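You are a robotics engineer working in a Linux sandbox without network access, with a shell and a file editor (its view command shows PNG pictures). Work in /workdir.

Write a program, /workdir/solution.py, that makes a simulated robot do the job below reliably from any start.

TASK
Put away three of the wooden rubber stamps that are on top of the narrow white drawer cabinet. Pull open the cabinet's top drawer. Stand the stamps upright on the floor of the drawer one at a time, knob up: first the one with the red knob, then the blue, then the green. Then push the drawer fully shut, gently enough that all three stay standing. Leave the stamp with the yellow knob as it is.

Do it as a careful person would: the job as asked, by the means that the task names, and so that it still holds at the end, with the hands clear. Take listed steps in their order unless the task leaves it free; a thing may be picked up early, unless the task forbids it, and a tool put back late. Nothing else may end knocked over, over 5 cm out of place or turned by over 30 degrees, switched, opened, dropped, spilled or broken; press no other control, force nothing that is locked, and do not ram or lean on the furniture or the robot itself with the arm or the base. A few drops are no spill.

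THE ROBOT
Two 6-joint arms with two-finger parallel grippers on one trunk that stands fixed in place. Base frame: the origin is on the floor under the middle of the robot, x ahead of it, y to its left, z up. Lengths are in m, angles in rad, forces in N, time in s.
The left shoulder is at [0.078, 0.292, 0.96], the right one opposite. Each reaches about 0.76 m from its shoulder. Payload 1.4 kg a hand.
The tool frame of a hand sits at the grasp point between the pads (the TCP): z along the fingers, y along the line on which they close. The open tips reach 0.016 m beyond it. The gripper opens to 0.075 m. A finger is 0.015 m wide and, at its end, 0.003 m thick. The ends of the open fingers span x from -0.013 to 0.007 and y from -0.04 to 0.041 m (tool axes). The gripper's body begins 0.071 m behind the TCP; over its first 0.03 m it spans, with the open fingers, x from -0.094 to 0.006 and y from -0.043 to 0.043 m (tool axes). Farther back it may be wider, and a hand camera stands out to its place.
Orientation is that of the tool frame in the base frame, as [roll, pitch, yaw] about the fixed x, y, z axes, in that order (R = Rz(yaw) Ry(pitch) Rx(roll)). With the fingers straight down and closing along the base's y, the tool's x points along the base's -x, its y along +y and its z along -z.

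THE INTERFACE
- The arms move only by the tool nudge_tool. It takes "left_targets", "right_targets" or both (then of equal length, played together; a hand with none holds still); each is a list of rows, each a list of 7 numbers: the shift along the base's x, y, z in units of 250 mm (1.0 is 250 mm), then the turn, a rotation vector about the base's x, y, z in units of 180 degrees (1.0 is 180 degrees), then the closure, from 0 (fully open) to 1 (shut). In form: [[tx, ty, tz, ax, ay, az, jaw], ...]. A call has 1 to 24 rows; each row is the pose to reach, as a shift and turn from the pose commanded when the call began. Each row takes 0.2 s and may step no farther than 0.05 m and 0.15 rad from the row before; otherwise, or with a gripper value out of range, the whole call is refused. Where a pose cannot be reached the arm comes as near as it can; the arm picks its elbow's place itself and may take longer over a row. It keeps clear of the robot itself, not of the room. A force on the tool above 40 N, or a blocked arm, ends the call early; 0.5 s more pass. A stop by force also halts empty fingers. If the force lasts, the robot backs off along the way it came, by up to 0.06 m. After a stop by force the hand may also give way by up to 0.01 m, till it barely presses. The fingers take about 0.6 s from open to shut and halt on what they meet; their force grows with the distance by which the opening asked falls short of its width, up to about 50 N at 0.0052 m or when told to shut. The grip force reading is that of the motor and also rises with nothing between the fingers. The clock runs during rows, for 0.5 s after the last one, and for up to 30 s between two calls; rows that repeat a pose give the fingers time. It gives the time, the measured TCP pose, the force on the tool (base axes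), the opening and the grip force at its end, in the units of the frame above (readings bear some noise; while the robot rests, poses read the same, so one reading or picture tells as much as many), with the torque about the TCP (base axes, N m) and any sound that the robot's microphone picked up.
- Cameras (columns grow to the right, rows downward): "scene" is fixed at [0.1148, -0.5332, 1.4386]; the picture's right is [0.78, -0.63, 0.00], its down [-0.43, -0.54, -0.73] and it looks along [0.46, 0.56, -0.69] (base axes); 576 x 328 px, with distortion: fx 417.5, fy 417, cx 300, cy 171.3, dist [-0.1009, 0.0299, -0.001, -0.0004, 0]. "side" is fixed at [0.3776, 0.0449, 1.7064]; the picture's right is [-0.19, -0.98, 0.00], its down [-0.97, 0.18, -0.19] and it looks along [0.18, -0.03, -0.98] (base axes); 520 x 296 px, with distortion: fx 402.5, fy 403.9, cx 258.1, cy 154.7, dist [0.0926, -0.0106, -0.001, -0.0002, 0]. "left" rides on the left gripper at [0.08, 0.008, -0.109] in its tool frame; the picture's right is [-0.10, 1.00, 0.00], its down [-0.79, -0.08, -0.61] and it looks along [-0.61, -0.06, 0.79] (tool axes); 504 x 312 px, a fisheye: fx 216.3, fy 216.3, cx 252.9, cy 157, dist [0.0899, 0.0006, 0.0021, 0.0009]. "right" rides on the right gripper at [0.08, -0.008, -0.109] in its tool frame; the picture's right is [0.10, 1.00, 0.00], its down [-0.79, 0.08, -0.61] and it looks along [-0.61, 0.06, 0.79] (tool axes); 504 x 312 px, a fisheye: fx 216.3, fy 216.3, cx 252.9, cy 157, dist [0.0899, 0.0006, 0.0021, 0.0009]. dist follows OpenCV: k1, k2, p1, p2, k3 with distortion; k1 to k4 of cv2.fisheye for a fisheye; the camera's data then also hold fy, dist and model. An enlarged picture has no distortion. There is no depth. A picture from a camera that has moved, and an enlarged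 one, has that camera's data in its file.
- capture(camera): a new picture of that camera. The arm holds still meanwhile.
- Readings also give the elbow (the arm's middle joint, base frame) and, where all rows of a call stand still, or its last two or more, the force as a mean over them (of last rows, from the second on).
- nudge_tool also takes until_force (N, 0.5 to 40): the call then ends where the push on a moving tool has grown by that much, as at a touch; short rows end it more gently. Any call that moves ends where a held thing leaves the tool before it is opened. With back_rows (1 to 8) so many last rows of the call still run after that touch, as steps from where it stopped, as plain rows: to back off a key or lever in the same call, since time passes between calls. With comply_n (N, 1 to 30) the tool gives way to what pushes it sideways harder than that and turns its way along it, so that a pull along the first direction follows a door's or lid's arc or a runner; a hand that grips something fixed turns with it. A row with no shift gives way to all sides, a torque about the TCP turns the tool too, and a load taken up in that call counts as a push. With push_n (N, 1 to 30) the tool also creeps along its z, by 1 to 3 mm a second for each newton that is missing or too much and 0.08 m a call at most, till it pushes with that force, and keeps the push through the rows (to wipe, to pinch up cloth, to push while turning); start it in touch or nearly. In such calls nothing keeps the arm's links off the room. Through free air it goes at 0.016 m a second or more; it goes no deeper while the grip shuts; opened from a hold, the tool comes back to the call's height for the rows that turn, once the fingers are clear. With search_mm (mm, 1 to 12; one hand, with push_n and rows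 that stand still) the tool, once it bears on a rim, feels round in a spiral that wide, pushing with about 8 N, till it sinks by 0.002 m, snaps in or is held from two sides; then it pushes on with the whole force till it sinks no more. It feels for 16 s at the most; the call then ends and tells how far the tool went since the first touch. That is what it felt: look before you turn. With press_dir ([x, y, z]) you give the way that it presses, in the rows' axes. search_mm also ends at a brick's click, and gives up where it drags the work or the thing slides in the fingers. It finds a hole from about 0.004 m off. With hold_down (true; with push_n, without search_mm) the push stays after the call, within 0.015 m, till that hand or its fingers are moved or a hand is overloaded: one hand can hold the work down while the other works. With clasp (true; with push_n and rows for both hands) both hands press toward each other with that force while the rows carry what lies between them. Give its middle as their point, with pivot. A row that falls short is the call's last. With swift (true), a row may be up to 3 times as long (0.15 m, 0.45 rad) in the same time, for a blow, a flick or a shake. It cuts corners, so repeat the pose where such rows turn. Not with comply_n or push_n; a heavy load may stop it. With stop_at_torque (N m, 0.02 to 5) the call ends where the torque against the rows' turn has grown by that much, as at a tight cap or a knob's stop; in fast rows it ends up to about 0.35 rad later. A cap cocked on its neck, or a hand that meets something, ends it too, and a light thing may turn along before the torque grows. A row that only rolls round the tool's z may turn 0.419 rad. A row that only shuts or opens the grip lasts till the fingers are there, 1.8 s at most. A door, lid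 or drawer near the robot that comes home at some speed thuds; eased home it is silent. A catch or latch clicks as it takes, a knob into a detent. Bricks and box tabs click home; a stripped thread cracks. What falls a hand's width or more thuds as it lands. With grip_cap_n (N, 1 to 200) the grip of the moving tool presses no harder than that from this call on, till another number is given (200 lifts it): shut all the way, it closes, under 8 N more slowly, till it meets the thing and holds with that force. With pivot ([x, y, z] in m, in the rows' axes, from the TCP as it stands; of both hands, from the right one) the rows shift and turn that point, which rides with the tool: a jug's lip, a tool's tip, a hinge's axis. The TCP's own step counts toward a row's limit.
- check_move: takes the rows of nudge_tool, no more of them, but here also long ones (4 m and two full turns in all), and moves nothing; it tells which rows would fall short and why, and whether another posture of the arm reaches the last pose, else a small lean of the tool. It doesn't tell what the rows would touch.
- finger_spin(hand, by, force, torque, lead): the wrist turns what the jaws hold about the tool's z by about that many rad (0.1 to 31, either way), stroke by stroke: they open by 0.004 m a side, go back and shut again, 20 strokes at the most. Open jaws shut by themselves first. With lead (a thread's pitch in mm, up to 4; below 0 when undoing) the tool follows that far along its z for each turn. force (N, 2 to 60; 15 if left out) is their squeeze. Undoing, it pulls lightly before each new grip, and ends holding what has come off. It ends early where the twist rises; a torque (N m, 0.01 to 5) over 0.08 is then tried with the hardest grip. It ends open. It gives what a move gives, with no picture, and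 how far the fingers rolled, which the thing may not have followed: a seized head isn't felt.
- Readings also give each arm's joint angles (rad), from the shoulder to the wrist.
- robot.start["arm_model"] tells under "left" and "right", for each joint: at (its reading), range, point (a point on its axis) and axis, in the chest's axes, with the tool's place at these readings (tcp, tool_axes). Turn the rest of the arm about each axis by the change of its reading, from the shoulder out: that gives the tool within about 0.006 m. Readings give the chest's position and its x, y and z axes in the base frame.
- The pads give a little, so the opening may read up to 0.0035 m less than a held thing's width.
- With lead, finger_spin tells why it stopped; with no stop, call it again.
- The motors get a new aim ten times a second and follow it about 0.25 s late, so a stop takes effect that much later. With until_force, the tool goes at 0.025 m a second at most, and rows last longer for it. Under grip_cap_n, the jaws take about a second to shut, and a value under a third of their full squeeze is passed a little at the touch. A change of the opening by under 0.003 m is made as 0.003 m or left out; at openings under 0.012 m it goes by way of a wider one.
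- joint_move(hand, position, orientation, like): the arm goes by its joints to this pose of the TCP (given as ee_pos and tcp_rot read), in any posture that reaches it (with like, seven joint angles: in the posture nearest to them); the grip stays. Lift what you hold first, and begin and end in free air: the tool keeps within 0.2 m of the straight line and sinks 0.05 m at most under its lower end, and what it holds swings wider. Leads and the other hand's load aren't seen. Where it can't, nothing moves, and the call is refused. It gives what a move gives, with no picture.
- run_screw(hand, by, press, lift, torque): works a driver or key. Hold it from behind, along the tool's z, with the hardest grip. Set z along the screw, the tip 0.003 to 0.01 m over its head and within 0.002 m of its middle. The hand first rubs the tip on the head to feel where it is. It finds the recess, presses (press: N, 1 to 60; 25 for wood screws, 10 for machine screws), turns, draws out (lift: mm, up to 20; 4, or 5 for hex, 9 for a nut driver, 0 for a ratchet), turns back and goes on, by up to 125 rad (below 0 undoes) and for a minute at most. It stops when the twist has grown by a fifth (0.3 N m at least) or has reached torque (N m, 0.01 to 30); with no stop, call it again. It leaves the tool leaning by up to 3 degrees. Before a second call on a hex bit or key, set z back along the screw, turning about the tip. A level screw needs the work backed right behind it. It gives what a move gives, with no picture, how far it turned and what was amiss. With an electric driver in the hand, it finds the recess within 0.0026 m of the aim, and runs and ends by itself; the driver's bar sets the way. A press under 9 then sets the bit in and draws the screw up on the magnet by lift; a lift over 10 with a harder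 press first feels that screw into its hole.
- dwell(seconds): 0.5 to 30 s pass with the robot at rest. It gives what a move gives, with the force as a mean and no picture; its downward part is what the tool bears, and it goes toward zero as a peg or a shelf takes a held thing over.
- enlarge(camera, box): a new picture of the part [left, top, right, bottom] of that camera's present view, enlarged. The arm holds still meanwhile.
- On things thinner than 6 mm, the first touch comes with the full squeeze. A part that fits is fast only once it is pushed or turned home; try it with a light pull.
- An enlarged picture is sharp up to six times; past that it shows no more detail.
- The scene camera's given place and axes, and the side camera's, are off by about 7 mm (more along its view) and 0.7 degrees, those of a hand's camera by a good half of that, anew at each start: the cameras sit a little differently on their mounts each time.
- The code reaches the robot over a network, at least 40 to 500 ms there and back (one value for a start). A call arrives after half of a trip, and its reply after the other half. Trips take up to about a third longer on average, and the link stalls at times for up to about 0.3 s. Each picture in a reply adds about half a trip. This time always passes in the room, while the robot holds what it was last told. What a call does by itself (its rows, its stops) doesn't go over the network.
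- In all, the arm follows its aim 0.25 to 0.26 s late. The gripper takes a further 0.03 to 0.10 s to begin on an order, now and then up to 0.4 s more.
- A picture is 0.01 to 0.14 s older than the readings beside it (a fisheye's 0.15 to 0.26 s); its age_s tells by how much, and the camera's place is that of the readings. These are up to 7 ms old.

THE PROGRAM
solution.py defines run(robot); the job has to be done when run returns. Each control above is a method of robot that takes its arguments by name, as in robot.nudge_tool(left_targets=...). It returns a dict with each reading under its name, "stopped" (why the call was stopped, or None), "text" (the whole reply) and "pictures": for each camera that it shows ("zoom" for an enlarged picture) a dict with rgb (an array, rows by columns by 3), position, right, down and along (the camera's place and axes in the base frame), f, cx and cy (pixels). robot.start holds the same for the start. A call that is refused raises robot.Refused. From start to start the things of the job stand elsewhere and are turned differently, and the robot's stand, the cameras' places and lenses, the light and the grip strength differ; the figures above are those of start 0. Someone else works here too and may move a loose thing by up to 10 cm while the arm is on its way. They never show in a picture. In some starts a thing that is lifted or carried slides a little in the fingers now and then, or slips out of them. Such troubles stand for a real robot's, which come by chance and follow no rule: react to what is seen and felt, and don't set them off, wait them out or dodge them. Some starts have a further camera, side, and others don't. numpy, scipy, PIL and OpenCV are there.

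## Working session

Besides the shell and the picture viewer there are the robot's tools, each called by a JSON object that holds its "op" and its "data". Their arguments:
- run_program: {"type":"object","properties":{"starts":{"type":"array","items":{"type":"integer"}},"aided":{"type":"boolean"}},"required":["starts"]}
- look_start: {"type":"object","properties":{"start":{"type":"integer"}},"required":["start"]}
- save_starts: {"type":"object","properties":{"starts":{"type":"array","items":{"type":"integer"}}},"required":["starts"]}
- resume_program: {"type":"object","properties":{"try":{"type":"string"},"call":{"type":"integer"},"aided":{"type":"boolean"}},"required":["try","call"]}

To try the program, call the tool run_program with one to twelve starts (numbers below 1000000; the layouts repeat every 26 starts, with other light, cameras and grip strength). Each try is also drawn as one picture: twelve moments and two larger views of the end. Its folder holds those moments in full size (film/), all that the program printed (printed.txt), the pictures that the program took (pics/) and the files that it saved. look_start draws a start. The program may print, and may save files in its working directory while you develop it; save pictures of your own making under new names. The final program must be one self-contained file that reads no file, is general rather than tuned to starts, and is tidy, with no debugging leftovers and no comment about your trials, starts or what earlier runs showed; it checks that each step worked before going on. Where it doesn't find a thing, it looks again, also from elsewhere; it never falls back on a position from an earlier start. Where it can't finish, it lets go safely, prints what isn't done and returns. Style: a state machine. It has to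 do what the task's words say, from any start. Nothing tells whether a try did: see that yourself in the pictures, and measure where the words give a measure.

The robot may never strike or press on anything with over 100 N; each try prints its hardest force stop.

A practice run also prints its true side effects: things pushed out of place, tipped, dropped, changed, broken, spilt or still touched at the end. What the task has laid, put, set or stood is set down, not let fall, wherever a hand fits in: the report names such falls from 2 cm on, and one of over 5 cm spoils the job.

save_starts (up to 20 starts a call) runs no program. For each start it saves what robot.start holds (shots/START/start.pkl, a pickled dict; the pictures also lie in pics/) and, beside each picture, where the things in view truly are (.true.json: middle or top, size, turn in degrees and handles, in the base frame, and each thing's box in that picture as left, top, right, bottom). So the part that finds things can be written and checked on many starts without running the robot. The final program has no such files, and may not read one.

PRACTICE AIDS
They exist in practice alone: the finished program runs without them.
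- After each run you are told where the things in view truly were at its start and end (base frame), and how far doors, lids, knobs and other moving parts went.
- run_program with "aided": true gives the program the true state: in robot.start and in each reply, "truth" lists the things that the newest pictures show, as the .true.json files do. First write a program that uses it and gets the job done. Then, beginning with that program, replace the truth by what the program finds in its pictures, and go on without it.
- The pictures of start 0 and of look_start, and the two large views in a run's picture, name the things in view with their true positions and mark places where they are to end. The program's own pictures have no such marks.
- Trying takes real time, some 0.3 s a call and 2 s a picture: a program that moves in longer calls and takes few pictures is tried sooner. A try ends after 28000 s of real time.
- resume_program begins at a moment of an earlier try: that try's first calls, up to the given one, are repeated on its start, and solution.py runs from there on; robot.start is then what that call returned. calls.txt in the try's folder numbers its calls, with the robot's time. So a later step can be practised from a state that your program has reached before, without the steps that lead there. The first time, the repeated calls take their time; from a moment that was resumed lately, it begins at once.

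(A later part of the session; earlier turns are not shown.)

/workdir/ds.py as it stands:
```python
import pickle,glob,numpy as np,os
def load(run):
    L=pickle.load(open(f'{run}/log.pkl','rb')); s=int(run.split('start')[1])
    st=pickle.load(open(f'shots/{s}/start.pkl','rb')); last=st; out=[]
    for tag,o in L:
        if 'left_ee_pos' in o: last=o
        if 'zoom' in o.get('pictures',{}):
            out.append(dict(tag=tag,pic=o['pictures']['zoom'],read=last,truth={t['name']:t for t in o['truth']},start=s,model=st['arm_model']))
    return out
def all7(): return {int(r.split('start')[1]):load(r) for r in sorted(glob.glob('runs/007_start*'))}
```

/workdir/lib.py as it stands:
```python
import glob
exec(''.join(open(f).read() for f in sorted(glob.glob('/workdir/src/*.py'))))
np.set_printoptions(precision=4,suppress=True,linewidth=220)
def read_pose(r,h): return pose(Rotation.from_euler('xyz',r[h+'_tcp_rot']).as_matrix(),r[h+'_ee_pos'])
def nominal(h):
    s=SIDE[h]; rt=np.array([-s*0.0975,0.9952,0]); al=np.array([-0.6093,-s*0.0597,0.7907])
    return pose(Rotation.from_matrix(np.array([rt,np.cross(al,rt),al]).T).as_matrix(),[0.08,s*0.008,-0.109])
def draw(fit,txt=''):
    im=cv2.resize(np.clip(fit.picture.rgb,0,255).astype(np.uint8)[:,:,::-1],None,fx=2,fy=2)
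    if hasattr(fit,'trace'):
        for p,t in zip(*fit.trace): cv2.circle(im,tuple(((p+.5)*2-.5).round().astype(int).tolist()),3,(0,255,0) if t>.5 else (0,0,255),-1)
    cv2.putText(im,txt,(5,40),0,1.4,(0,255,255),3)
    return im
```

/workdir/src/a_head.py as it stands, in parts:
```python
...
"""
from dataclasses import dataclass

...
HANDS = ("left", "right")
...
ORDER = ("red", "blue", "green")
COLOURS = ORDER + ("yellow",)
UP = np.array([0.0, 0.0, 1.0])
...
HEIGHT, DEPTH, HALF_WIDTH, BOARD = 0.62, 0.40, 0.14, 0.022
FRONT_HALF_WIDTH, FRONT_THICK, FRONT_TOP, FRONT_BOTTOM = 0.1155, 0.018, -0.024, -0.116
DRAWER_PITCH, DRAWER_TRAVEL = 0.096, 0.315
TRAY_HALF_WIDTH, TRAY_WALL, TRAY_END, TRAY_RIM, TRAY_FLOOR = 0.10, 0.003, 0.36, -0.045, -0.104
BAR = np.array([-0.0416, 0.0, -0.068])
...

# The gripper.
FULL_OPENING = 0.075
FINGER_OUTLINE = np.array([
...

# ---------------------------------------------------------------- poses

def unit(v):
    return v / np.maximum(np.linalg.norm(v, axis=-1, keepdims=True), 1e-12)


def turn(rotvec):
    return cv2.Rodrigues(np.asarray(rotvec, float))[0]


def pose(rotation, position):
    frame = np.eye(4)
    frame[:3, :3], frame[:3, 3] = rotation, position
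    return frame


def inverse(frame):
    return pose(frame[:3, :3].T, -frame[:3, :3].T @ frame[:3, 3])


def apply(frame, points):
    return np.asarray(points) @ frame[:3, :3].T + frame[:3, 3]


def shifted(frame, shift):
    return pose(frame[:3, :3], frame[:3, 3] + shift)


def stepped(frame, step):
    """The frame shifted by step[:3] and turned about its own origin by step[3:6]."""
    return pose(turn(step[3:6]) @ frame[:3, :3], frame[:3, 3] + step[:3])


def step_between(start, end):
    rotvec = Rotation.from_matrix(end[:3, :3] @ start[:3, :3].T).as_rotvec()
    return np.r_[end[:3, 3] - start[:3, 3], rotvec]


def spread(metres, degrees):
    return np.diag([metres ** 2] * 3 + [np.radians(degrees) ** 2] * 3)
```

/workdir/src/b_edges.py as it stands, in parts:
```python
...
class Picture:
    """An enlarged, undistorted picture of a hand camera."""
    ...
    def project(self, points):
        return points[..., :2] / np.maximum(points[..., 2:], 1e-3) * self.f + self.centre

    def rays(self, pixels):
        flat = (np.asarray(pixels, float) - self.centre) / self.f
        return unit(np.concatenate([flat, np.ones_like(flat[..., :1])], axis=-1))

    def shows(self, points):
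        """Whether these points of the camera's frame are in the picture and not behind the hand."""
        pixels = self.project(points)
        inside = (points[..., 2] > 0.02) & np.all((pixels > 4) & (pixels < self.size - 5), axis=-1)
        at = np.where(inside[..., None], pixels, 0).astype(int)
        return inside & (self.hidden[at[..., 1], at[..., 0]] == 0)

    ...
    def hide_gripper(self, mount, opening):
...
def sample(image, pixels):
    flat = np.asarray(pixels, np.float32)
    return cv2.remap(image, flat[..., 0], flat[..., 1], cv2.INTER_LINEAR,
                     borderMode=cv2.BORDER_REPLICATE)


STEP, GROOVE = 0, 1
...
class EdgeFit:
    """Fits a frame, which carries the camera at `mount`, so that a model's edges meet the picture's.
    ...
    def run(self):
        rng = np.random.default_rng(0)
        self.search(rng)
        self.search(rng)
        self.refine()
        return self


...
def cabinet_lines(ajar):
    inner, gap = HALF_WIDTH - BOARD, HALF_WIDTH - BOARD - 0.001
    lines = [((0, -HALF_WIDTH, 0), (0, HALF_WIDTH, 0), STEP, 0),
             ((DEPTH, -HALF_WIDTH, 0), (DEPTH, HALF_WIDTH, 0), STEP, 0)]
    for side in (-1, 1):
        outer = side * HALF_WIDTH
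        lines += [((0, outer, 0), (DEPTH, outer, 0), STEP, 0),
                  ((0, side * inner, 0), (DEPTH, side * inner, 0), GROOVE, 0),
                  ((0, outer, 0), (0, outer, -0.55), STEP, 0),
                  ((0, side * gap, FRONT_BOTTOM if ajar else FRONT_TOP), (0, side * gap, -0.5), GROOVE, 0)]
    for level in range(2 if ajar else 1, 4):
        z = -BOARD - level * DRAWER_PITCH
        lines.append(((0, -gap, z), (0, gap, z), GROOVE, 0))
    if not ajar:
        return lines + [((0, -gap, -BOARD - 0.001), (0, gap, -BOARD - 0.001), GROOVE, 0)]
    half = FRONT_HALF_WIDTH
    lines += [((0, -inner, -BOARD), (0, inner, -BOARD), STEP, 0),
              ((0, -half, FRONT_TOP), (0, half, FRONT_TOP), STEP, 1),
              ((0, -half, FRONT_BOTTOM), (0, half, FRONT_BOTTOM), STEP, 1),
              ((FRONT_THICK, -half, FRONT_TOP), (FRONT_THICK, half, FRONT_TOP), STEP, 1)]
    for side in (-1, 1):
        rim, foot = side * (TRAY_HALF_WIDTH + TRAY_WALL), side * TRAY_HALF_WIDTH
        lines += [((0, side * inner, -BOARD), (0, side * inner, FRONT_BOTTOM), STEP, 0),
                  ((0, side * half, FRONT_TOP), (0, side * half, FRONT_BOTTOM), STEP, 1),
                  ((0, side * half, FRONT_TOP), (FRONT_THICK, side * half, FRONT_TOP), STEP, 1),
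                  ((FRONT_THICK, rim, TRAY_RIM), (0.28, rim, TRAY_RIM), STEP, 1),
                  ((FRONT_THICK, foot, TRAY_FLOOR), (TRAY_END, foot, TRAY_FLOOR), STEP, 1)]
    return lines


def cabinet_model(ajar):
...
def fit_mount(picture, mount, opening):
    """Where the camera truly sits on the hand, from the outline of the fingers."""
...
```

View /workdir/v/a.png

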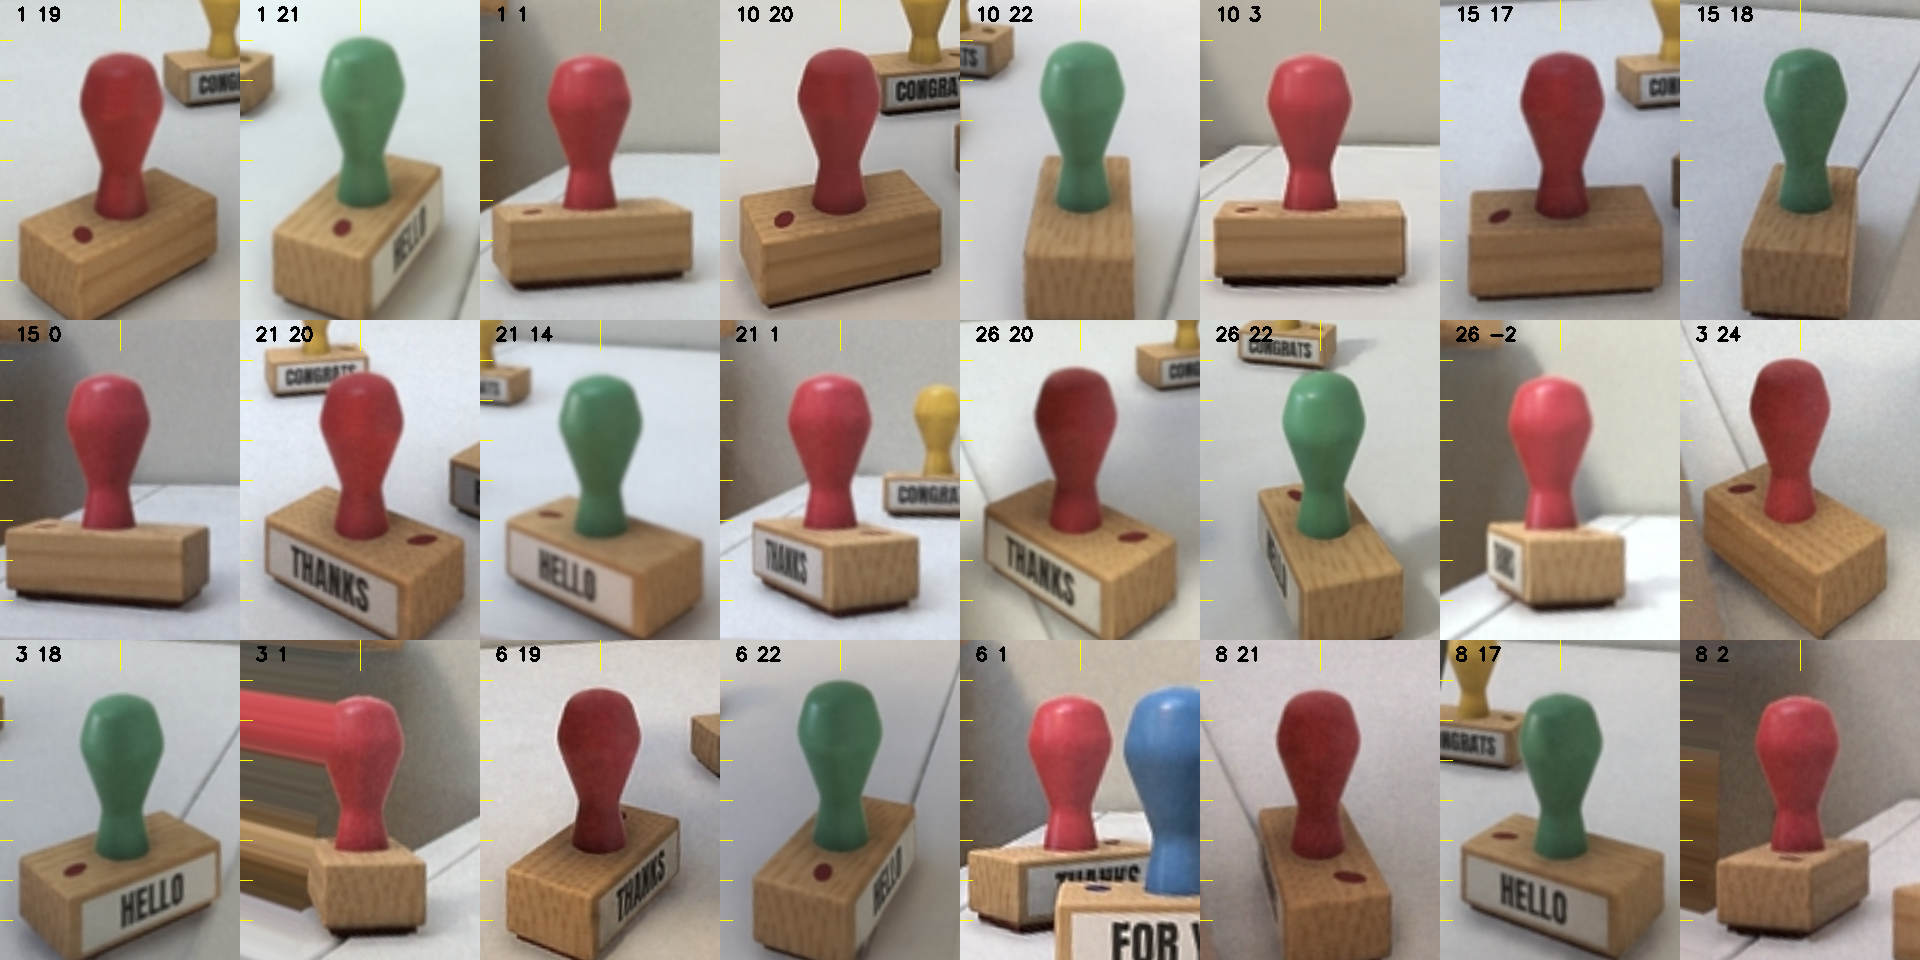

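```bash
cd /workdir; cat > k2.py <<'E'
from lib import *
import ds,pickle,collections
D=ds.all7(); R=pickle.load(open('reg.pkl','rb')); E_=[e for s,L in D.items() for e in L]
N={'red':'thanks stamp','blue':'for you stamp','green':'hello stamp','yellow':'congrats stamp'}
S=collections.defaultdict(list)
def add(P,cam,truth,C,key):
    hsv=cv2.cvtColor(cv2.GaussianBlur(P.rgb,(0,0),1)/255,cv2.COLOR_RGB2HSV)
    for c,n in N.items():
        if n not in truth: continue
        foot=np.array(truth[n]['centre'])-C; foot[2]=0
        for nm,pts in((c,foot+[[0,0,.045],[0,0,.04],[0,0,.035],[0.004,0.004,0.046],[-.004,-.004,.046]]),('wood',foot+[[0,0,0.003]]),('top',np.array([[0.25,0,0],[0.3,0.05,0]]))):
            l=apply(inverse(cam),pts); l=l[P.shows(l)]
            if len(l): S[nm]+=list(sample(hsv,P.project(l)[None])[0])
for e,r in zip(E_,R):
    if r['sup']<0.6 or not any(k in e['tag'] for k in('survey','far','pre')): continue
    P=Picture(e['pic']); P.hide_gripper(r['M'],0.075); add(P,r['true']@r['M'],e['truth'],r['C'],e['start'])
for k,v in S.items():
    v=np.array(v); 
    if k=='red': v[:,0]=(v[:,0]+180)%360-180
    print(k,len(v)); print(np.percentile(v,[1,5,25,50,75,95,99],axis=0).T.round(2))
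# table edge
ims=[]
for e,r in zip(E_,R):
    if e['tag']!='left:start': continue
    P=Picture(e['pic']); cam=r['true']@r['M']
    u,v=np.meshgrid(np.arange(0.4,0.1,-0.00125),np.arange(0.25,-0.35,-0.00125))
    im=sample(P.rgb,P.project(apply(inverse(cam),np.dstack([v,u,u*0+0.12])))).astype(np.uint8)[:,:,::-1].copy()
    for y in(0.14,0.19,0.24): cv2.line(im,(int((0.4-y)/.00125),440),(int((0.4-y)/.00125),480),(0,0,255),1)
    cv2.line(im,(0,200),(20,200),(0,0,255),1); ims.append(im)
cv2.imwrite('v/a.png',np.hstack(ims))
E
python3 k2.py
```

```text
red 300
[[-57.37  -7.3   -4.83  -3.35  -1.37   2.81 124.23]
 [  0.5    0.54   0.57   0.59   0.61   0.66   0.68]
 [  0.42   0.45   0.53   0.62   0.71   0.84   0.91]]
wood 241
[[  8.19  21.01  28.41  30.86  33.79 216.59 277.92]
 [  0.02   0.03   0.12   0.34   0.42   0.49   0.53]
 [  0.23   0.27   0.39   0.51   0.62   0.75   0.83]]
top 482
[[ 15.93  22.19  43.99 187.62 214.8  316.05 347.78]
 [  0.     0.01   0.02   0.03   0.07   0.4    0.53]
 [  0.5    0.67   0.8    0.84   0.88   0.95   0.97]]
blue 308
[[208.31 209.37 211.41 213.09 214.13 215.48 216.2 ]
 [  0.31   0.38   0.44   0.48   0.51   0.53   0.55]
 [  0.31   0.35   0.47   0.53   0.6    0.73   0.79]]
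green 299
[[111.   118.18 130.77 137.58 143.79 152.03 155.84]
 [  0.27   0.28   0.3    0.32   0.34   0.36   0.37]
 [  0.33   0.34   0.41   0.47   0.53   0.62   0.69]]
yellow 292
[[36.62 38.89 40.64 41.69 42.77 44.18 44.9 ]
 [ 0.53  0.56  0.6   0.61  0.63  0.65  0.66]
 [ 0.48  0.52  0.63  0.71  0.79  0.88  0.95]]
```

View /workdir/v/a.png

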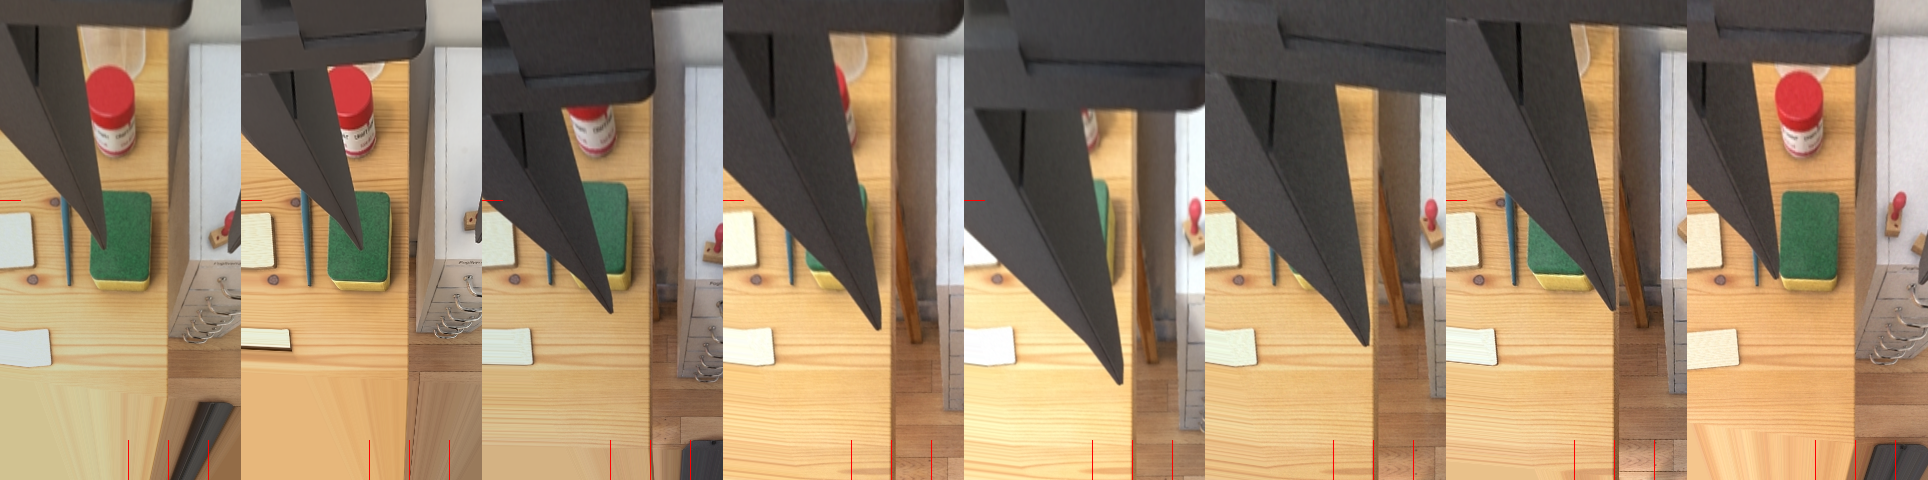

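```bash
cd /workdir; python3 - <<'E'
s=open('src/a_head.py').read()
a=s.index('# ---------------------------------------------------------------- poses')
head=s[:a]
head=head.replace('DRAWER_PITCH, DRAWER_TRAVEL = 0.096, 0.315','DRAWER_PITCH, DRAWER_TRAVEL = 0.095, 0.315')
head=head.replace('0.10, 0.003, 0.36, -0.045, -0.104','0.10, 0.0035, 0.36, -0.0455, -0.104')
head=head.replace('''# The gripper.
''','''# A stamp: its block, and its knob as a chain of balls (height above the foot, radius).
BLOCK_RADIUS, BLOCK_HEIGHT, HEAD_HEIGHT, HEAD_RADIUS = 0.026, 0.018, 0.0455, 0.0103
KNOB = np.array([[0.0222, 0.0060], [0.0255, 0.0057], [0.0290, 0.0054], [0.0320, 0.0061],
                 [0.0350, 0.0072], [0.0380, 0.0083], [0.0410, 0.0093], [0.0435, 0.0099],
                 [0.0455, 0.0103], [0.0478, 0.0089]])
PAINT = {"red": (356, 15, 0.28), "blue": (213, 18, 0.21), "green": (137, 42, 0.14),
         "yellow": (45, 8, 0.42)}

# The gripper.
''')
open('src/a_head.py','w').write(head+'''# ---------------------------------------------------------------- poses

def unit(v):
    return v / np.maximum(np.linalg.norm(v, axis=-1, keepdims=True), 1e-12)


def turn(rotvec):
    return cv2.Rodrigues(np.asarray(rotvec, float))[0]


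def about(axis, angle):
    """Rotations about x (0), y (1) or z (2), for one angle or an array of them."""
    first, second = (axis + 1) % 3, (axis + 2) % 3
    matrix = np.zeros(np.shape(angle) + (3, 3))
    matrix[..., axis, axis] = 1
    matrix[..., first, first] = matrix[..., second, second] = np.cos(angle)
    matrix[..., second, first], matrix[..., first, second] = np.sin(angle), -np.sin(angle)
    return matrix


def pose(rotation, position):
    frame = np.zeros(np.broadcast_shapes(np.shape(rotation)[:-2], np.shape(position)[:-1]) + (4, 4))
    frame[..., :3, :3], frame[..., :3, 3], frame[..., 3, 3] = rotation, position, 1
    return frame


def inverse(frame):
    return pose(frame[:3, :3].T, -frame[:3, :3].T @ frame[:3, 3])


def apply(frame, points):
    """The points, given in the frame (or in each of many frames), in the outer frame."""
    offset = frame[:3, 3] if frame.ndim == 2 else frame[..., None, :3, 3]
    return np.asarray(points) @ np.swapaxes(frame[..., :3, :3], -1, -2) + offset


def shifted(frame, shift):
    return pose(frame[..., :3, :3], frame[..., :3, 3] + shift)


def stepped(frame, step):
    """The frame shifted by step[:3] and turned about its own origin by step[3:6]."""
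    return pose(turn(step[3:6]) @ frame[..., :3, :3], frame[..., :3, 3] + step[:3])


def step_between(start, end):
    rotvec = Rotation.from_matrix(end[:3, :3] @ start[:3, :3].T).as_rotvec()
    return np.r_[end[:3, 3] - start[:3, 3], rotvec]


def straight(start, end, stride):
    """Poses after `start` up to `end`, at most `stride` metres and three times as many radians apart."""
    step = step_between(start, end)
    count = int(max(np.linalg.norm(step[:3]), np.linalg.norm(step[3:]) / 3) / stride) + 1
    return np.array([stepped(start, step * share) for share in np.arange(1, count + 1) / count])


def spread(metres, degrees):
    return np.diag([metres ** 2] * 3 + [np.radians(degrees) ** 2] * 3)


def combinations(*choices):
    return [axis.ravel() for axis in np.meshgrid(*choices, indexing="ij")]
''')
s=open('src/b_edges.py').read()
s=s.replace('[((0, -gap, -BOARD - 0.001), (0, gap, -BOARD - 0.001), GROOVE, 0)]','[((0, -gap, -BOARD), (0, gap, -BOARD), GROOVE, 0)]')
open('src/b_edges.py','w').write(s)
E
cat > src/d_arm.py <<'E'


# ---------------------------------------------------------------- the arms

SHOULDER_OUT, FOREARM_BEND = 0.020, 0.2402
LINKS = np.array([0.264, 0.2522, 0.074])
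TCP_FROM_WRIST = np.array([0.044, 0.0, 0.1663])
TOOL_AT_ZERO = np.array([[1.0, 0, 0], [0, 0, 1], [0, -1, 0]])


class Arm:
    """The kinematics of one arm in the base frame, for one posture or an array of them."""

    def __init__(self, model, chest):
        self.root = np.add(chest, [*model["point"][0][:2], model["point"][1][2]])
        self.limits = np.array(model["range"])[[0, 1, 3, 4, 5, 6]]

    def skeleton(self, joints):
        """The places of the elbow, the wrist's first joint and the wrist's centre."""
        pitch = np.cumsum(joints[..., 1:4], axis=-1) - [0, FOREARM_BEND, 0]
        out = SHOULDER_OUT + np.cumsum(LINKS * np.sin(pitch), axis=-1)
        up = np.cumsum(LINKS * np.cos(pitch), axis=-1)
        swing = joints[..., :1]
        return self.root + np.stack([out * np.cos(swing), out * np.sin(swing), up], axis=-1)

    def forward(self, joints):
        rotation = (about(2, joints[..., 0]) @ about(1, joints[..., 1:4].sum(axis=-1))
                    @ about(0, joints[..., 4]) @ about(1, joints[..., 5]) @ TOOL_AT_ZERO)
        return pose(rotation, self.skeleton(joints)[..., 2, :] + rotation @ TCP_FROM_WRIST)

    def solve(self, frames):
        """The joint angles for a pose of the tool, and the reach to spare there."""
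        centre = frames[..., :3, 3] - frames[..., :3, :3] @ TCP_FROM_WRIST - self.root
        swing = np.arctan2(centre[..., 1], centre[..., 0])
        wrist = about(2, -swing) @ frames[..., :3, :3] @ TOOL_AT_ZERO.T
        pitch = np.arctan2(wrist[..., 0, 1], wrist[..., 2, 1]) % (2 * np.pi)
        bend = np.arccos(np.clip(wrist[..., 1, 1], -1, 1))
        roll = np.arctan2(wrist[..., 1, 0], -wrist[..., 1, 2])
        out = np.hypot(centre[..., 0], centre[..., 1]) - SHOULDER_OUT - LINKS[2] * np.sin(pitch)
        up = centre[..., 2] - LINKS[2] * np.cos(pitch)
        span = np.hypot(out, up)
        upper, fore = LINKS[:2]
        elbow = np.arccos(np.clip((span ** 2 - upper ** 2 - fore ** 2) / (2 * upper * fore), -1, 1))
        lift = np.arctan2(out, up) - np.arctan2(fore * np.sin(elbow), upper + fore * np.cos(elbow))
        elbow = elbow + FOREARM_BEND
        joints = np.stack([swing, lift, elbow, pitch - lift - elbow, bend, roll], axis=-1)
        return joints, upper + fore - span

    def leeway(self, joints):
        return np.minimum(joints - self.limits[:, 0], self.limits[:, 1] - joints).min(axis=-1)


class Belief:
    """A Kalman filter on where the cabinet and its drawer are and on how the arms' readings err.

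    An arm has an offset in each joint, one at its tool, and a drift that changes as it moves.
    """
    PLACE, SLIDE = slice(0, 4), 4
    JOINTS = {"left": slice(5, 11), "right": slice(23, 29)}
    TOOL = {"left": slice(11, 17), "right": slice(29, 35)}
    DRIFT = {"left": slice(17, 23), "right": slice(35, 41)}
    DRIFT_SPREAD = spread(0.0025, 0.3)

    def __init__(self, arms, readings):
        self.arms = arms
        self.mean = np.zeros(41)
        self.cov = np.zeros((41, 41))
        self.mean[self.PLACE] = 0.6, 0.03, HEIGHT, 0.0
        for hand in HANDS:
            joints, tool, drift = self.JOINTS[hand], self.TOOL[hand], self.DRIFT[hand]
            offsets = np.diag(np.radians([1.5, 3, 4, 5, 2.5, 3]) ** 2)
            lever = self.jacobian(hand, readings[hand])[:3, joints]
            gain = offsets @ lever.T @ np.linalg.inv(lever @ offsets @ lever.T + 0.005 ** 2 * np.eye(3))
            self.cov[joints, joints] = offsets - gain @ lever @ offsets
            self.cov[tool, tool] = spread(0.0015, 0.4)
            self.cov[drift, drift] = self.DRIFT_SPREAD

    @property
    def slide(self):
        return float(self.mean[self.SLIDE])

    def assume(self, part, value, sigma):
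        """Start afresh on one part of the state."""
        index = np.atleast_1d(np.arange(len(self.mean))[part])
        self.mean[index] = value
        self.cov[index, :] = self.cov[:, index] = 0
        self.cov[index, index] = np.square(sigma)

    def cabinet(self, state=None):
        place = (self.mean if state is None else state)[self.PLACE]
        return pose(about(2, place[3]), place[:3])

    def true_pose(self, hand, reading, state=None):
        state = self.mean if state is None else state
        arm = self.arms[hand]
        joints = arm.solve(reading)[0]
        error = arm.forward(joints + state[self.JOINTS[hand]]) @ inverse(arm.forward(joints))
        tool = stepped(np.eye(4), state[self.TOOL[hand]])
        return stepped(inverse(self.cabinet(state)) @ error @ reading @ tool, state[self.DRIFT[hand]])

    def posture(self, hand, frames):
        """The true joint angles that put the hand at these poses, and the reach to spare."""
        tool = stepped(np.eye(4), self.mean[self.TOOL[hand]])
        undrifted = stepped(frames, -self.mean[self.DRIFT[hand]])
        return self.arms[hand].solve(self.cabinet() @ undrifted @ inverse(tool))

    def reading_for(self, hand, frames):
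        return self.arms[hand].forward(self.posture(hand, frames)[0] - self.mean[self.JOINTS[hand]])

    def jacobian(self, hand, reading):
        here = self.true_pose(hand, reading)
        nudged = self.mean + 1e-5 * np.eye(len(self.mean))
        steps = [step_between(here, self.true_pose(hand, reading, state)) for state in nudged]
        return np.vstack([np.transpose(steps) / 1e-5, np.eye(len(self.mean))[self.SLIDE]])

    def doubt(self, hand, reading):
        """The covariance of the hand's pose and the drawer's slide."""
        jacobian = self.jacobian(hand, reading)
        return jacobian @ self.cov @ jacobian.T + 1e-10 * np.eye(7)

    def moved(self, hand, step):
        distance = np.linalg.norm(step[:3]) + 0.15 * np.linalg.norm(step[3:])
        kept, drift = np.exp(-distance / 0.25), self.DRIFT[hand]
        self.mean[drift] *= kept
        self.cov[drift, :] *= kept
        self.cov[:, drift] *= kept
        self.cov[drift, drift] += (1 - kept ** 2) * self.DRIFT_SPREAD

    def observe(self, hand, reading, frame, slide, cov):
        """Take over a pose and a slide that were fitted with this belief as their prior."""
        jacobian, doubt = self.jacobian(hand, reading), self.doubt(hand, reading)
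        gain = self.cov @ jacobian.T @ np.linalg.inv(doubt)
        for _ in range(3):
            miss = np.r_[step_between(self.true_pose(hand, reading), frame), slide - self.slide]
            self.mean = self.mean + gain @ miss
        self.cov = self.cov - gain @ (doubt - cov) @ gain.T
        self.cov = (self.cov + self.cov.T) / 2
E
cat > src/c_knobs.py <<'E'


# ---------------------------------------------------------------- knobs

@dataclass
class Stamp:
    """The middle of a stamp's knob and the direction from its foot to the knob."""
    head: np.ndarray
    axis: np.ndarray
    match: float = 1.0
    sigma: float = 0.002

    @property
    def foot(self):
        return self.head - HEAD_HEIGHT * self.axis

    @property
    def upright(self):
        return self.axis[2] > 0.95

    @property
    def in_drawer(self):
        return self.head[2] < -0.02


def paint_masks(picture):
    smooth = cv2.GaussianBlur(picture.rgb, (0, 0), 0.8)
    hue = cv2.cvtColor(smooth / 255, cv2.COLOR_RGB2HSV)[..., 0]
    chroma = np.ptp(smooth, axis=2) / (smooth.max(axis=2) + 40)
    masks = {}
    for colour, (middle, width, least) in PAINT.items():
        mask = (np.abs((hue - middle + 180) % 360 - 180) < width) & (chroma > least)
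        masks[colour] = cv2.morphologyEx(mask.astype(np.uint8), cv2.MORPH_OPEN, np.ones((3, 3)))
    return masks


class Blob:
    """A patch of one paint in a picture, to be explained as a knob."""

    def __init__(self, picture, camera, outline, unknown):
        self.eye, self.f = camera[:3, 3], picture.f
        patch = cv2.fillPoly(np.zeros_like(unknown), [outline], 1)
        left, top, width, height = cv2.boundingRect(outline)
        pad, stride = max(width, height) // 2, max(1, max(width, height) // 30)
        columns, rows = combinations(
            np.arange(max(left - pad, 0), min(left + width + pad, picture.size[0]), stride),
            np.arange(max(top - pad, 0), min(top + height + pad, picture.size[1]), stride))
        known = (unknown[rows, columns] == 0) | (patch[rows, columns] > 0)
        self.around = picture.rays(np.c_[columns, rows][known]) @ camera[:3, :3].T
        self.inside = patch[rows, columns][known] > 0
        self.pixel_angle = stride / picture.f
        rim = outline[::max(1, len(outline) // 80)]
        rim = rim[unknown[rim[:, 1], rim[:, 0]] == 0]
        self.rim = picture.rays(rim) @ camera[:3, :3].T
        self.towards = unit(self.around[self.inside].sum(axis=0))

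    def outside(self, rays, head, axis):
        """By how many pixels each ray passes outside the knob."""
        balls = head + np.outer(KNOB[:, 0] - HEAD_HEIGHT, axis) - self.eye
        ranges = np.linalg.norm(balls, axis=1)
        angles = np.arccos(np.clip(rays @ balls.T / ranges, -1, 1))
        return self.f * np.min(angles - KNOB[:, 1] / ranges, axis=1)

    def at_height(self, height):
        """Where the line of sight meets a level plane, or None."""
        reach = (height - self.eye[2]) / self.towards[2]
        return self.eye + reach * self.towards if 0.04 < reach < 0.8 else None

    def fit(self, head, axis, place_cov, lean):
        """The knob that best explains the outline, from a guess, its covariance and its lean."""
        whiten = np.linalg.inv(np.linalg.cholesky(place_cov))

        def knob(x):
            return head + x[:3] / 1000, turn(x[3:6] / 30) @ axis

        def misses(x):
            rim = (self.outside(self.rim, *knob(x)) - x[6]) / 1.2
            softened = np.sign(rim) * np.sqrt(np.log1p(rim ** 2) * 16 / len(rim))
            return np.r_[softened, whiten @ x[:3] / 1000, x[3:6] / 30 / lean, (x[6] + 0.3) / 0.6]

        result = least_squares(misses, np.zeros(7), max_nfev=30)
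        found_head, found_axis = knob(result.x)
        covered = self.outside(self.around, found_head, found_axis) < result.x[6] + 0.5
        match = np.sum(covered & self.inside) / max(np.sum(covered | self.inside), 1)
        distance = np.linalg.norm(found_head - self.eye)
        whole = 4.4e-4 * np.sqrt(1 - 0.4 * (self.towards @ found_axis) ** 2) / distance ** 2
        seen = np.sum(covered) * self.pixel_angle ** 2 / whole
        doubt = np.linalg.inv(result.jac.T @ result.jac)[:2, :2]
        return Stamp(found_head, found_axis, match * min(1.0, 0.35 + seen),
                     np.hypot(np.sqrt(np.trace(doubt)), 5 * distance) / 1000)


def find_blobs(picture, camera):
    masks = paint_masks(picture)
    blobs = {}
    for colour, mask in masks.items():
        others = np.max([masks[other] for other in ORDER if other != colour], axis=0)
        unknown = np.maximum(picture.hidden, cv2.dilate(others, np.ones((5, 5))))
        unknown[[0, 1, -2, -1], :] = unknown[:, [0, 1, -2, -1]] = 1
        outlines = cv2.findContours(mask, cv2.RETR_EXTERNAL, cv2.CHAIN_APPROX_NONE)[0]
        found = [Blob(picture, camera, outline[:, 0], unknown) for outline in outlines
                 if 60 < cv2.contourArea(outline) < 12000]
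        blobs[colour] = [blob for blob in found if len(blob.rim) >= 12]
    return blobs


def supported(point, level, slide, margin):
    """Whether the point is over the cabinet's top (level 0) or over the drawer's floor."""
    if level == 0:
        return -margin < point[0] < DEPTH + margin and abs(point[1]) < HALF_WIDTH + margin
    return (FRONT_THICK - slide - margin < point[0] < 0.1 and slide > 0.05
            and abs(point[1]) < TRAY_HALF_WIDTH + margin)


def resting_stamp(blobs, slide):
    """The stamp, standing or lying on the top or in the drawer, that best explains one of the blobs."""
    place_cov = np.diag([0.05, 0.05, 0.0012]) ** 2
    fits = []
    for lying in (False, True):
        height = HEAD_RADIUS if lying else HEAD_HEIGHT
        axes = about(2, np.arange(6) * np.pi / 3)[:, :, 0] if lying else [UP]
        lean = np.array([0.2, 0.2, 2.0]) if lying else 0.03
        for blob, level in product(blobs, (0.0, TRAY_FLOOR)):
            for axis in axes:
                middle = blob.at_height(level + height - 0.005 * axis[2])
                if middle is None or not supported(middle, level, slide, 0.04):
                    continue
                stamp = blob.fit(middle + 0.005 * axis, axis, place_cov, lean)
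                resting = abs(stamp.head[2] - level - height) < 0.004
                if resting and supported(stamp.foot, level, slide, 0.006):
                    fits.append(stamp)
        if any(stamp.match > 0.82 for stamp in fits):
            break
    best = max(fits, key=lambda stamp: stamp.match + 0.03 * stamp.upright, default=None)
    return best if best is not None and best.match > 0.68 else None
E
sed -i 's/^from dataclasses import dataclass/from dataclasses import dataclass\nfrom itertools import product/' src/a_head.py
cat > t5.py <<'E'
from lib import *
import ds,time,sys,pickle,collections
D=ds.all7(); N={'red':'thanks stamp','blue':'for you stamp','green':'hello stamp','yellow':'congrats stamp'}
IN=collections.defaultdict(list); KN=collections.defaultdict(list); truth={}
for s,L in D.items():
    C=np.array(L[0]['truth']['top drawer']['handles'][0])+[0.0416,0,0.068]
    st=pickle.load(open(f'shots/{s}/start.pkl','rb'))
    arms={h:Arm(st['arm_model'][h],st['chest position']) for h in HANDS}
    last={h:read_pose(st,h) for h in HANDS}
    B=Belief(arms,last); B.assume(B.PLACE,[*(C+[0.01,-0.01,0]),0],[0.02,0.02,0.002,0.03])
    M={e['tag'].split(':')[0]:fit_mount(Picture(e['pic']),nominal(e['tag'].split(':')[0]),0.075).state()[0] for e in L[:2]}
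    slide=0; T={}
    for e in L: T.update(e['truth'])
    for e in L[2:]:
        h=e['tag'].split(':')[0]; rd=read_pose(e['read'],h)
        B.moved(h,step_between(last[h],rd)); last[h]=rd
        if 'handleopen' in e['tag'] or 'right:osurvey' in e['tag']: slide=e['truth']['top drawer']['now']; B.assume(B.SLIDE,slide,0.005)
        P=Picture(e['pic']); P.hide_gripper(M[h],e['read'][h+'_gripper_width'])
        X=B.true_pose(h,rd); S=B.doubt(h,rd)
        f=EdgeFit(P,M[h],X,B.slide,S,cabinet_model(slide>0.02),0.0005).run()
        IN[e['tag']].append(np.r_[f.change[:3]*1000,np.degrees(f.change[3:6]),f.support,np.sqrt(np.diag(S))[:3]*1000,f.change@np.linalg.solve(S,f.change)])
        B.observe(h,rd,*f.state(),f.cov)
        X=B.true_pose(h,rd); assert np.abs(step_between(B.reading_for(h,X),rd)).max()<0.002 or print('stretch',s,e['tag']) is None
        t=time.time(); bl=find_blobs(P,X@M[h])
        for c in COLOURS:
            k=resting_stamp(bl[c],B.slide)
            tr=np.array(T[N[c]]['centre'])-C
            vis=P.shows(apply(inverse(X@M[h]),[[tr[0],tr[1],0.045]]))[0]
            if k is None: KN[e['tag'],c=='yellow'].append([np.nan,np.nan,np.nan,np.nan,vis])
            else:
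                er=np.linalg.norm((k.head-tr)[:2])*1000
                KN[e['tag'],c=='yellow'].append([er,k.match,k.sigma*1000,k.upright,vis])
                if er>max(4,3*k.sigma*1000) or not k.upright: print(s,e['tag'],c,round(er,1),k)
    print(s,(B.mean[:3]-C)*1000,np.degrees(B.mean[3]),round(time.time()-t,2))
for t,v in IN.items(): v=np.array(v); print(t.ljust(17),np.sqrt((v[:,:6]**2).mean(0)).round(1),'sup',v[:,6].min().round(2),'sd',v[:,7:10].mean(0).round(1),'chi',v[:,10].max().round(1))
for t,v in KN.items():
    v=np.array(v,float); ok=~np.isnan(v[:,0])
    if ok.any(): print(t,'vis',int(v[:,4].sum()),'found',ok.sum(),'err',v[ok,0].mean().round(1),v[ok,0].max().round(1),'match',v[ok,1].mean().round(2),v[ok,1].min().round(2),'sig',v[ok,2].mean().round(1))
E
time python3 t5.py
```

```text
1 left:far yellow 43.7 Stamp(head=array([ 0.1921, -0.0005,  0.0103]), axis=array([ 0.9739, -0.0377,  0.2237]), match=np.float64(0.7849462365591398), sigma=np.float64(0.004034491376136445))
1 right:far yellow 45.3 Stamp(head=array([0.1904, 0.0169, 0.0103]), axis=array([0.9046, 0.3937, 0.1633]), match=np.float64(0.7384615384615385), sigma=np.float64(0.004169278527674272))
1 right:above blue 155.5 Stamp(head=array([0.2043, 0.0424, 0.0458]), axis=array([-0.0035,  0.0112,  0.9999]), match=np.float64(0.8914473684210527), sigma=np.float64(0.021022568960820588))
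1 [-0.0561 -5.0715 -0.1991] -0.4730098191423931 0.05
10 [ 8.7816 -3.569  -0.4774] -0.2376719829562668 0.05
15 right:pre blue 157.7 Stamp(head=array([0.1462, 0.1453, 0.0104]), axis=array([0.4055, 0.9085, 0.1013]), match=np.float64(0.7925263576020722), sigma=np.float64(0.009082637999033253))
15 [-4.0382 -7.6132  0.2138] -0.44671697671219185 0.06
21 [-0.7087 -7.885  -0.7215] -0.8768218017189442 0.19
26 right:above blue 168.0 Stamp(head=array([0.195 , 0.0471, 0.045 ]), axis=array([ 0.0013, -0.0046,  1.    ]), match=np.float64(0.9036144578313253), sigma=np.float64(0.03568349149045147))
26 [7.1179 8.7897 0.4037] 1.3193391133476515 0.06
3 right:handle11 blue 113.1 Stamp(head=array([0.1375, 0.0356, 0.0102]), axis=array([-0.5919, -0.781 , -0.1993]), match=np.float64(0.8354898336414048), sigma=np.float64(0.009728750338411314))
3 [-16.8015  -5.1114  -1.1212] -0.8872201119413614 0.15
6 [ 1.3396 -5.7457 -0.3316] -0.6818591043306197 0.07
8 left:far yellow 49.2 Stamp(head=array([0.1876, 0.0012, 0.0103]), axis=array([-0.795 , -0.6061,  0.0246]), match=np.float64(0.8787878787878788), sigma=np.float64(0.004114753091684333))
8 left:survey blue 39.1 Stamp(head=array([0.0571, 0.0501, 0.0105]), axis=array([-0.9761,  0.1994, -0.0861]), match=np.float64(0.789980732177264), sigma=np.float64(0.002189917765328728))
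8 left:survey yellow 70.5 Stamp(head=array([ 0.2063, -0.019 ,  0.0103]), axis=array([-0.9999, -0.0032,  0.0142]), match=np.float64(0.8022813688212928), sigma=np.float64(0.003567145134886315))
8 left:pre blue 99.2 Stamp(head=array([ 0.0944, -0.0078,  0.0106]), axis=array([ 0.9497, -0.3132,  0.006 ]), match=np.float64(0.8146021328958163), sigma=np.float64(0.004006869303588517))
8 left:pre yellow 168.9 Stamp(head=array([ 0.2769, -0.0967,  0.0104]), axis=array([ 0.5559, -0.8277, -0.0771]), match=np.float64(0.8731884057971014), sigma=np.float64(0.007003515760886984))
8 right:handle11 green 110.5 Stamp(head=array([ 0.1232, -0.006 ,  0.0101]), axis=array([ 0.6051,  0.7961, -0.0013]), match=np.float64(0.7838827838827839), sigma=np.float64(0.009351434233451549))
8 left:osurvey blue 36.1 Stamp(head=array([0.0542, 0.0514, 0.0103]), axis=array([-0.9868,  0.1582, -0.0338]), match=np.float64(0.7821969696969697), sigma=np.float64(0.0024515160475614213))
8 left:osurvey yellow 57.6 Stamp(head=array([ 0.1944, -0.0139,  0.0103]), axis=array([-0.9229,  0.3829, -0.04  ]), match=np.float64(0.8), sigma=np.float64(0.0035517256086634013))
8 [ -8.619  -10.4622  -0.6698] -1.9493506865797348 0.07
left:far          [ 9.6 12.6  4.1  2.   2.2  2. ] sup 0.81 sd [20.9 21.7  7.7] chi 6.7
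left:survey       [1.  1.6 1.7 0.2 0.2 0.3] sup 0.79 sd [3.4 5.3 3.4] chi 2.4
left:pre          [1.1 1.2 1.4 0.1 0.1 0.1] sup 0.73 sd [2.6 2.6 2.6] chi 2.1
right:far         [ 6.6 11.3  4.6  3.1  2.8  1.8] sup 0.79 sd [8.1 8.2 7.5] chi 16.5
right:survey      [3.2 2.8 3.9 0.3 0.3 0.3] sup 0.91 sd [3.2 4.2 3.5] chi 7.9
right:pre         [1.1 1.7 1.6 0.2 0.2 0.1] sup 0.75 sd [2.6 2.6 2.5] chi 4.1
right:handle11    [3.2 1.3 2.5 0.2 0.3 0.1] sup 0.57 sd [3.5 3.5 3.4] chi 4.7
right:handle5     [2.5 1.2 0.8 0.1 0.2 0.1] sup 0.57 sd [1.9 2.2 1.8] chi 7.9
right:grip        [2.4 0.8 1.2 0.  0.  0.1] sup 0.57 sd [1.7 2.1 1.5] chi 5.5
right:handleopen  [1.3 4.3 1.8 0.3 0.2 0.1] sup 0.78 sd [2.9 3.7 3. ] chi 7.0
right:osurvey     [1.8 1.4 0.8 0.2 0.1 0.2] sup 0.86 sd [3. 3. 3.] chi 2.4
right:above       [2.6 2.9 1.4 0.2 0.1 0.2] sup 0.73 sd [2.6 2.6 2.5] chi 5.5
right:low         [1.8 1.1 0.5 0.2 0.1 0. ] sup 0.82 sd [1.8 1.8 1.7] chi 4.4
left:osurvey      [0.9 1.  0.8 0.1 0.2 0.1] sup 0.88 sd [2.6 2.5 2.6] chi 2.0
left:above        [2.2 3.3 2.7 0.2 0.1 0.1] sup 0.63 sd [2.8 2.7 2.9] chi 5.8
left:low          [1.5 1.2 1.  0.1 0.1 0. ] sup 0.8 sd [1.8 1.8 1.8] chi 4.0
('left:far', False) vis 24 found 24 err 2.6 4.5 match 0.88 0.76 sig 3.1
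('left:far', True) vis 8 found 6 err 16.2 49.2 match 0.82 0.77 sig 3.8
('left:survey', False) vis 24 found 24 err 3.5 39.1 match 0.88 0.79 sig 2.5
('left:survey', True) vis 8 found 8 err 10.0 70.5 match 0.82 0.76 sig 3.6
('left:pre', False) vis 20 found 20 err 7.7 99.2 match 0.89 0.77 sig 3.9
('left:pre', True) vis 8 found 8 err 25.7 168.9 match 0.84 0.82 sig 6.3
('right:far', False) vis 23 found 23 err 2.8 4.3 match 0.9 0.84 sig 3.2
('right:far', True) vis 8 found 5 err 9.9 45.3 match 0.77 0.74 sig 3.8
('right:survey', False) vis 24 found 24 err 2.0 2.8 match 0.9 0.87 sig 2.6
('right:survey', True) vis 8 found 8 err 1.2 2.9 match 0.81 0.76 sig 3.6
('right:pre', False) vis 19 found 21 err 10.1 157.7 match 0.92 0.79 sig 4.7
('right:pre', True) vis 7 found 8 err 4.5 6.5 match 0.82 0.76 sig 6.6
('right:handle11', False) vis 14 found 19 err 19.7 113.1 match 0.91 0.78 sig 11.6
('right:handle5', False) vis 10 found 12 err 5.6 10.0 match 0.9 0.85 sig 9.1
('right:grip', False) vis 4 found 7 err 3.9 13.4 match 0.85 0.74 sig 7.1
('right:osurvey', False) vis 24 found 24 err 2.1 3.4 match 0.9 0.87 sig 2.6
('right:osurvey', True) vis 8 found 8 err 1.2 2.0 match 0.78 0.72 sig 3.6
('right:above', False) vis 16 found 15 err 28.6 168.0 match 0.93 0.89 sig 12.3
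('right:above', True) vis 3 found 1 err 17.9 17.9 match 0.83 0.83 sig 20.9
('right:low', False) vis 5 found 9 err 1.6 3.3 match 0.85 0.78 sig 5.2
('left:osurvey', False) vis 24 found 24 err 2.8 36.1 match 0.89 0.78 sig 2.6
('left:osurvey', True) vis 8 found 8 err 7.9 57.6 match 0.8 0.74 sig 3.6
('left:above', False) vis 20 found 21 err 7.6 13.1 match 0.93 0.91 sig 9.4
('left:above', True) vis 5 found 3 err 22.1 23.5 match 0.89 0.86 sig 17.3
('left:low', False) vis 8 found 10 err 3.3 10.8 match 0.87 0.73 sig 5.3
('left:low', True) vis 1 found 1 err 6.8 6.8 match 0.72 0.72 sig 8.5
real	0m44.945s
user	1m18.287s
sys	0m0.739s
```

```bash
cd /workdir; cat > k3.py <<'E'
from lib import *
import ds,pickle
D=ds.all7(); R=pickle.load(open('reg.pkl','rb')); E_=[e for s,L in D.items() for e in L]
N={'red':'thanks stamp','blue':'for you stamp','green':'hello stamp','yellow':'congrats stamp'}
ims=[]
for s,tag,c in[(8,'left:survey','blue'),(8,'left:pre','blue'),(1,'left:far','yellow'),(15,'right:survey','red'),(21,'right:survey','green'),(3,'right:survey','blue'),(26,'right:survey','yellow'),(1,'right:above','blue')]:
    e,r=[(e,r) for e,r in zip(E_,R) if e['start']==s and e['tag']==tag][0]
    P=Picture(e['pic']); cam=r['true']@r['M']; tr=np.array([x['truth'][N[c]] for x in D[s] if N[c] in x['truth']][0]['centre'])-r['C']; tr[2]=HEAD_HEIGHT
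    u,v=P.project(apply(inverse(cam),tr-[0,0,0.01])).round().astype(int); k=5
    g=np.dstack(np.meshgrid((np.arange(80*k)+.5)/k-.5+u-40,(np.arange(80*k)+.5)/k-.5+v-40))
    im=sample(P.rgb,g).astype(np.uint8)[:,:,::-1].copy()
    m=sample(paint_masks(P)[c].astype(np.float32),g)>.5
    cv2.drawContours(im,cv2.findContours(m.astype(np.uint8),0,1)[0],-1,(0,0,0),1)
    b=Blob.__new__(Blob); b.eye=cam[:3,3]; b.f=P.f
    o=b.outside(P.rays(g.reshape(-1,2))@cam[:3,:3].T,tr,UP).reshape(80*k,-1)<0
    cv2.drawContours(im,cv2.findContours(o.astype(np.uint8),0,1)[0],-1,(255,0,255),1); ims.append(im)
cv2.imwrite('v/a.png',np.vstack([np.hstack(ims[:4]),np.hstack(ims[4:])]))
E
python3 k3.py
```

```text
(no output)
```

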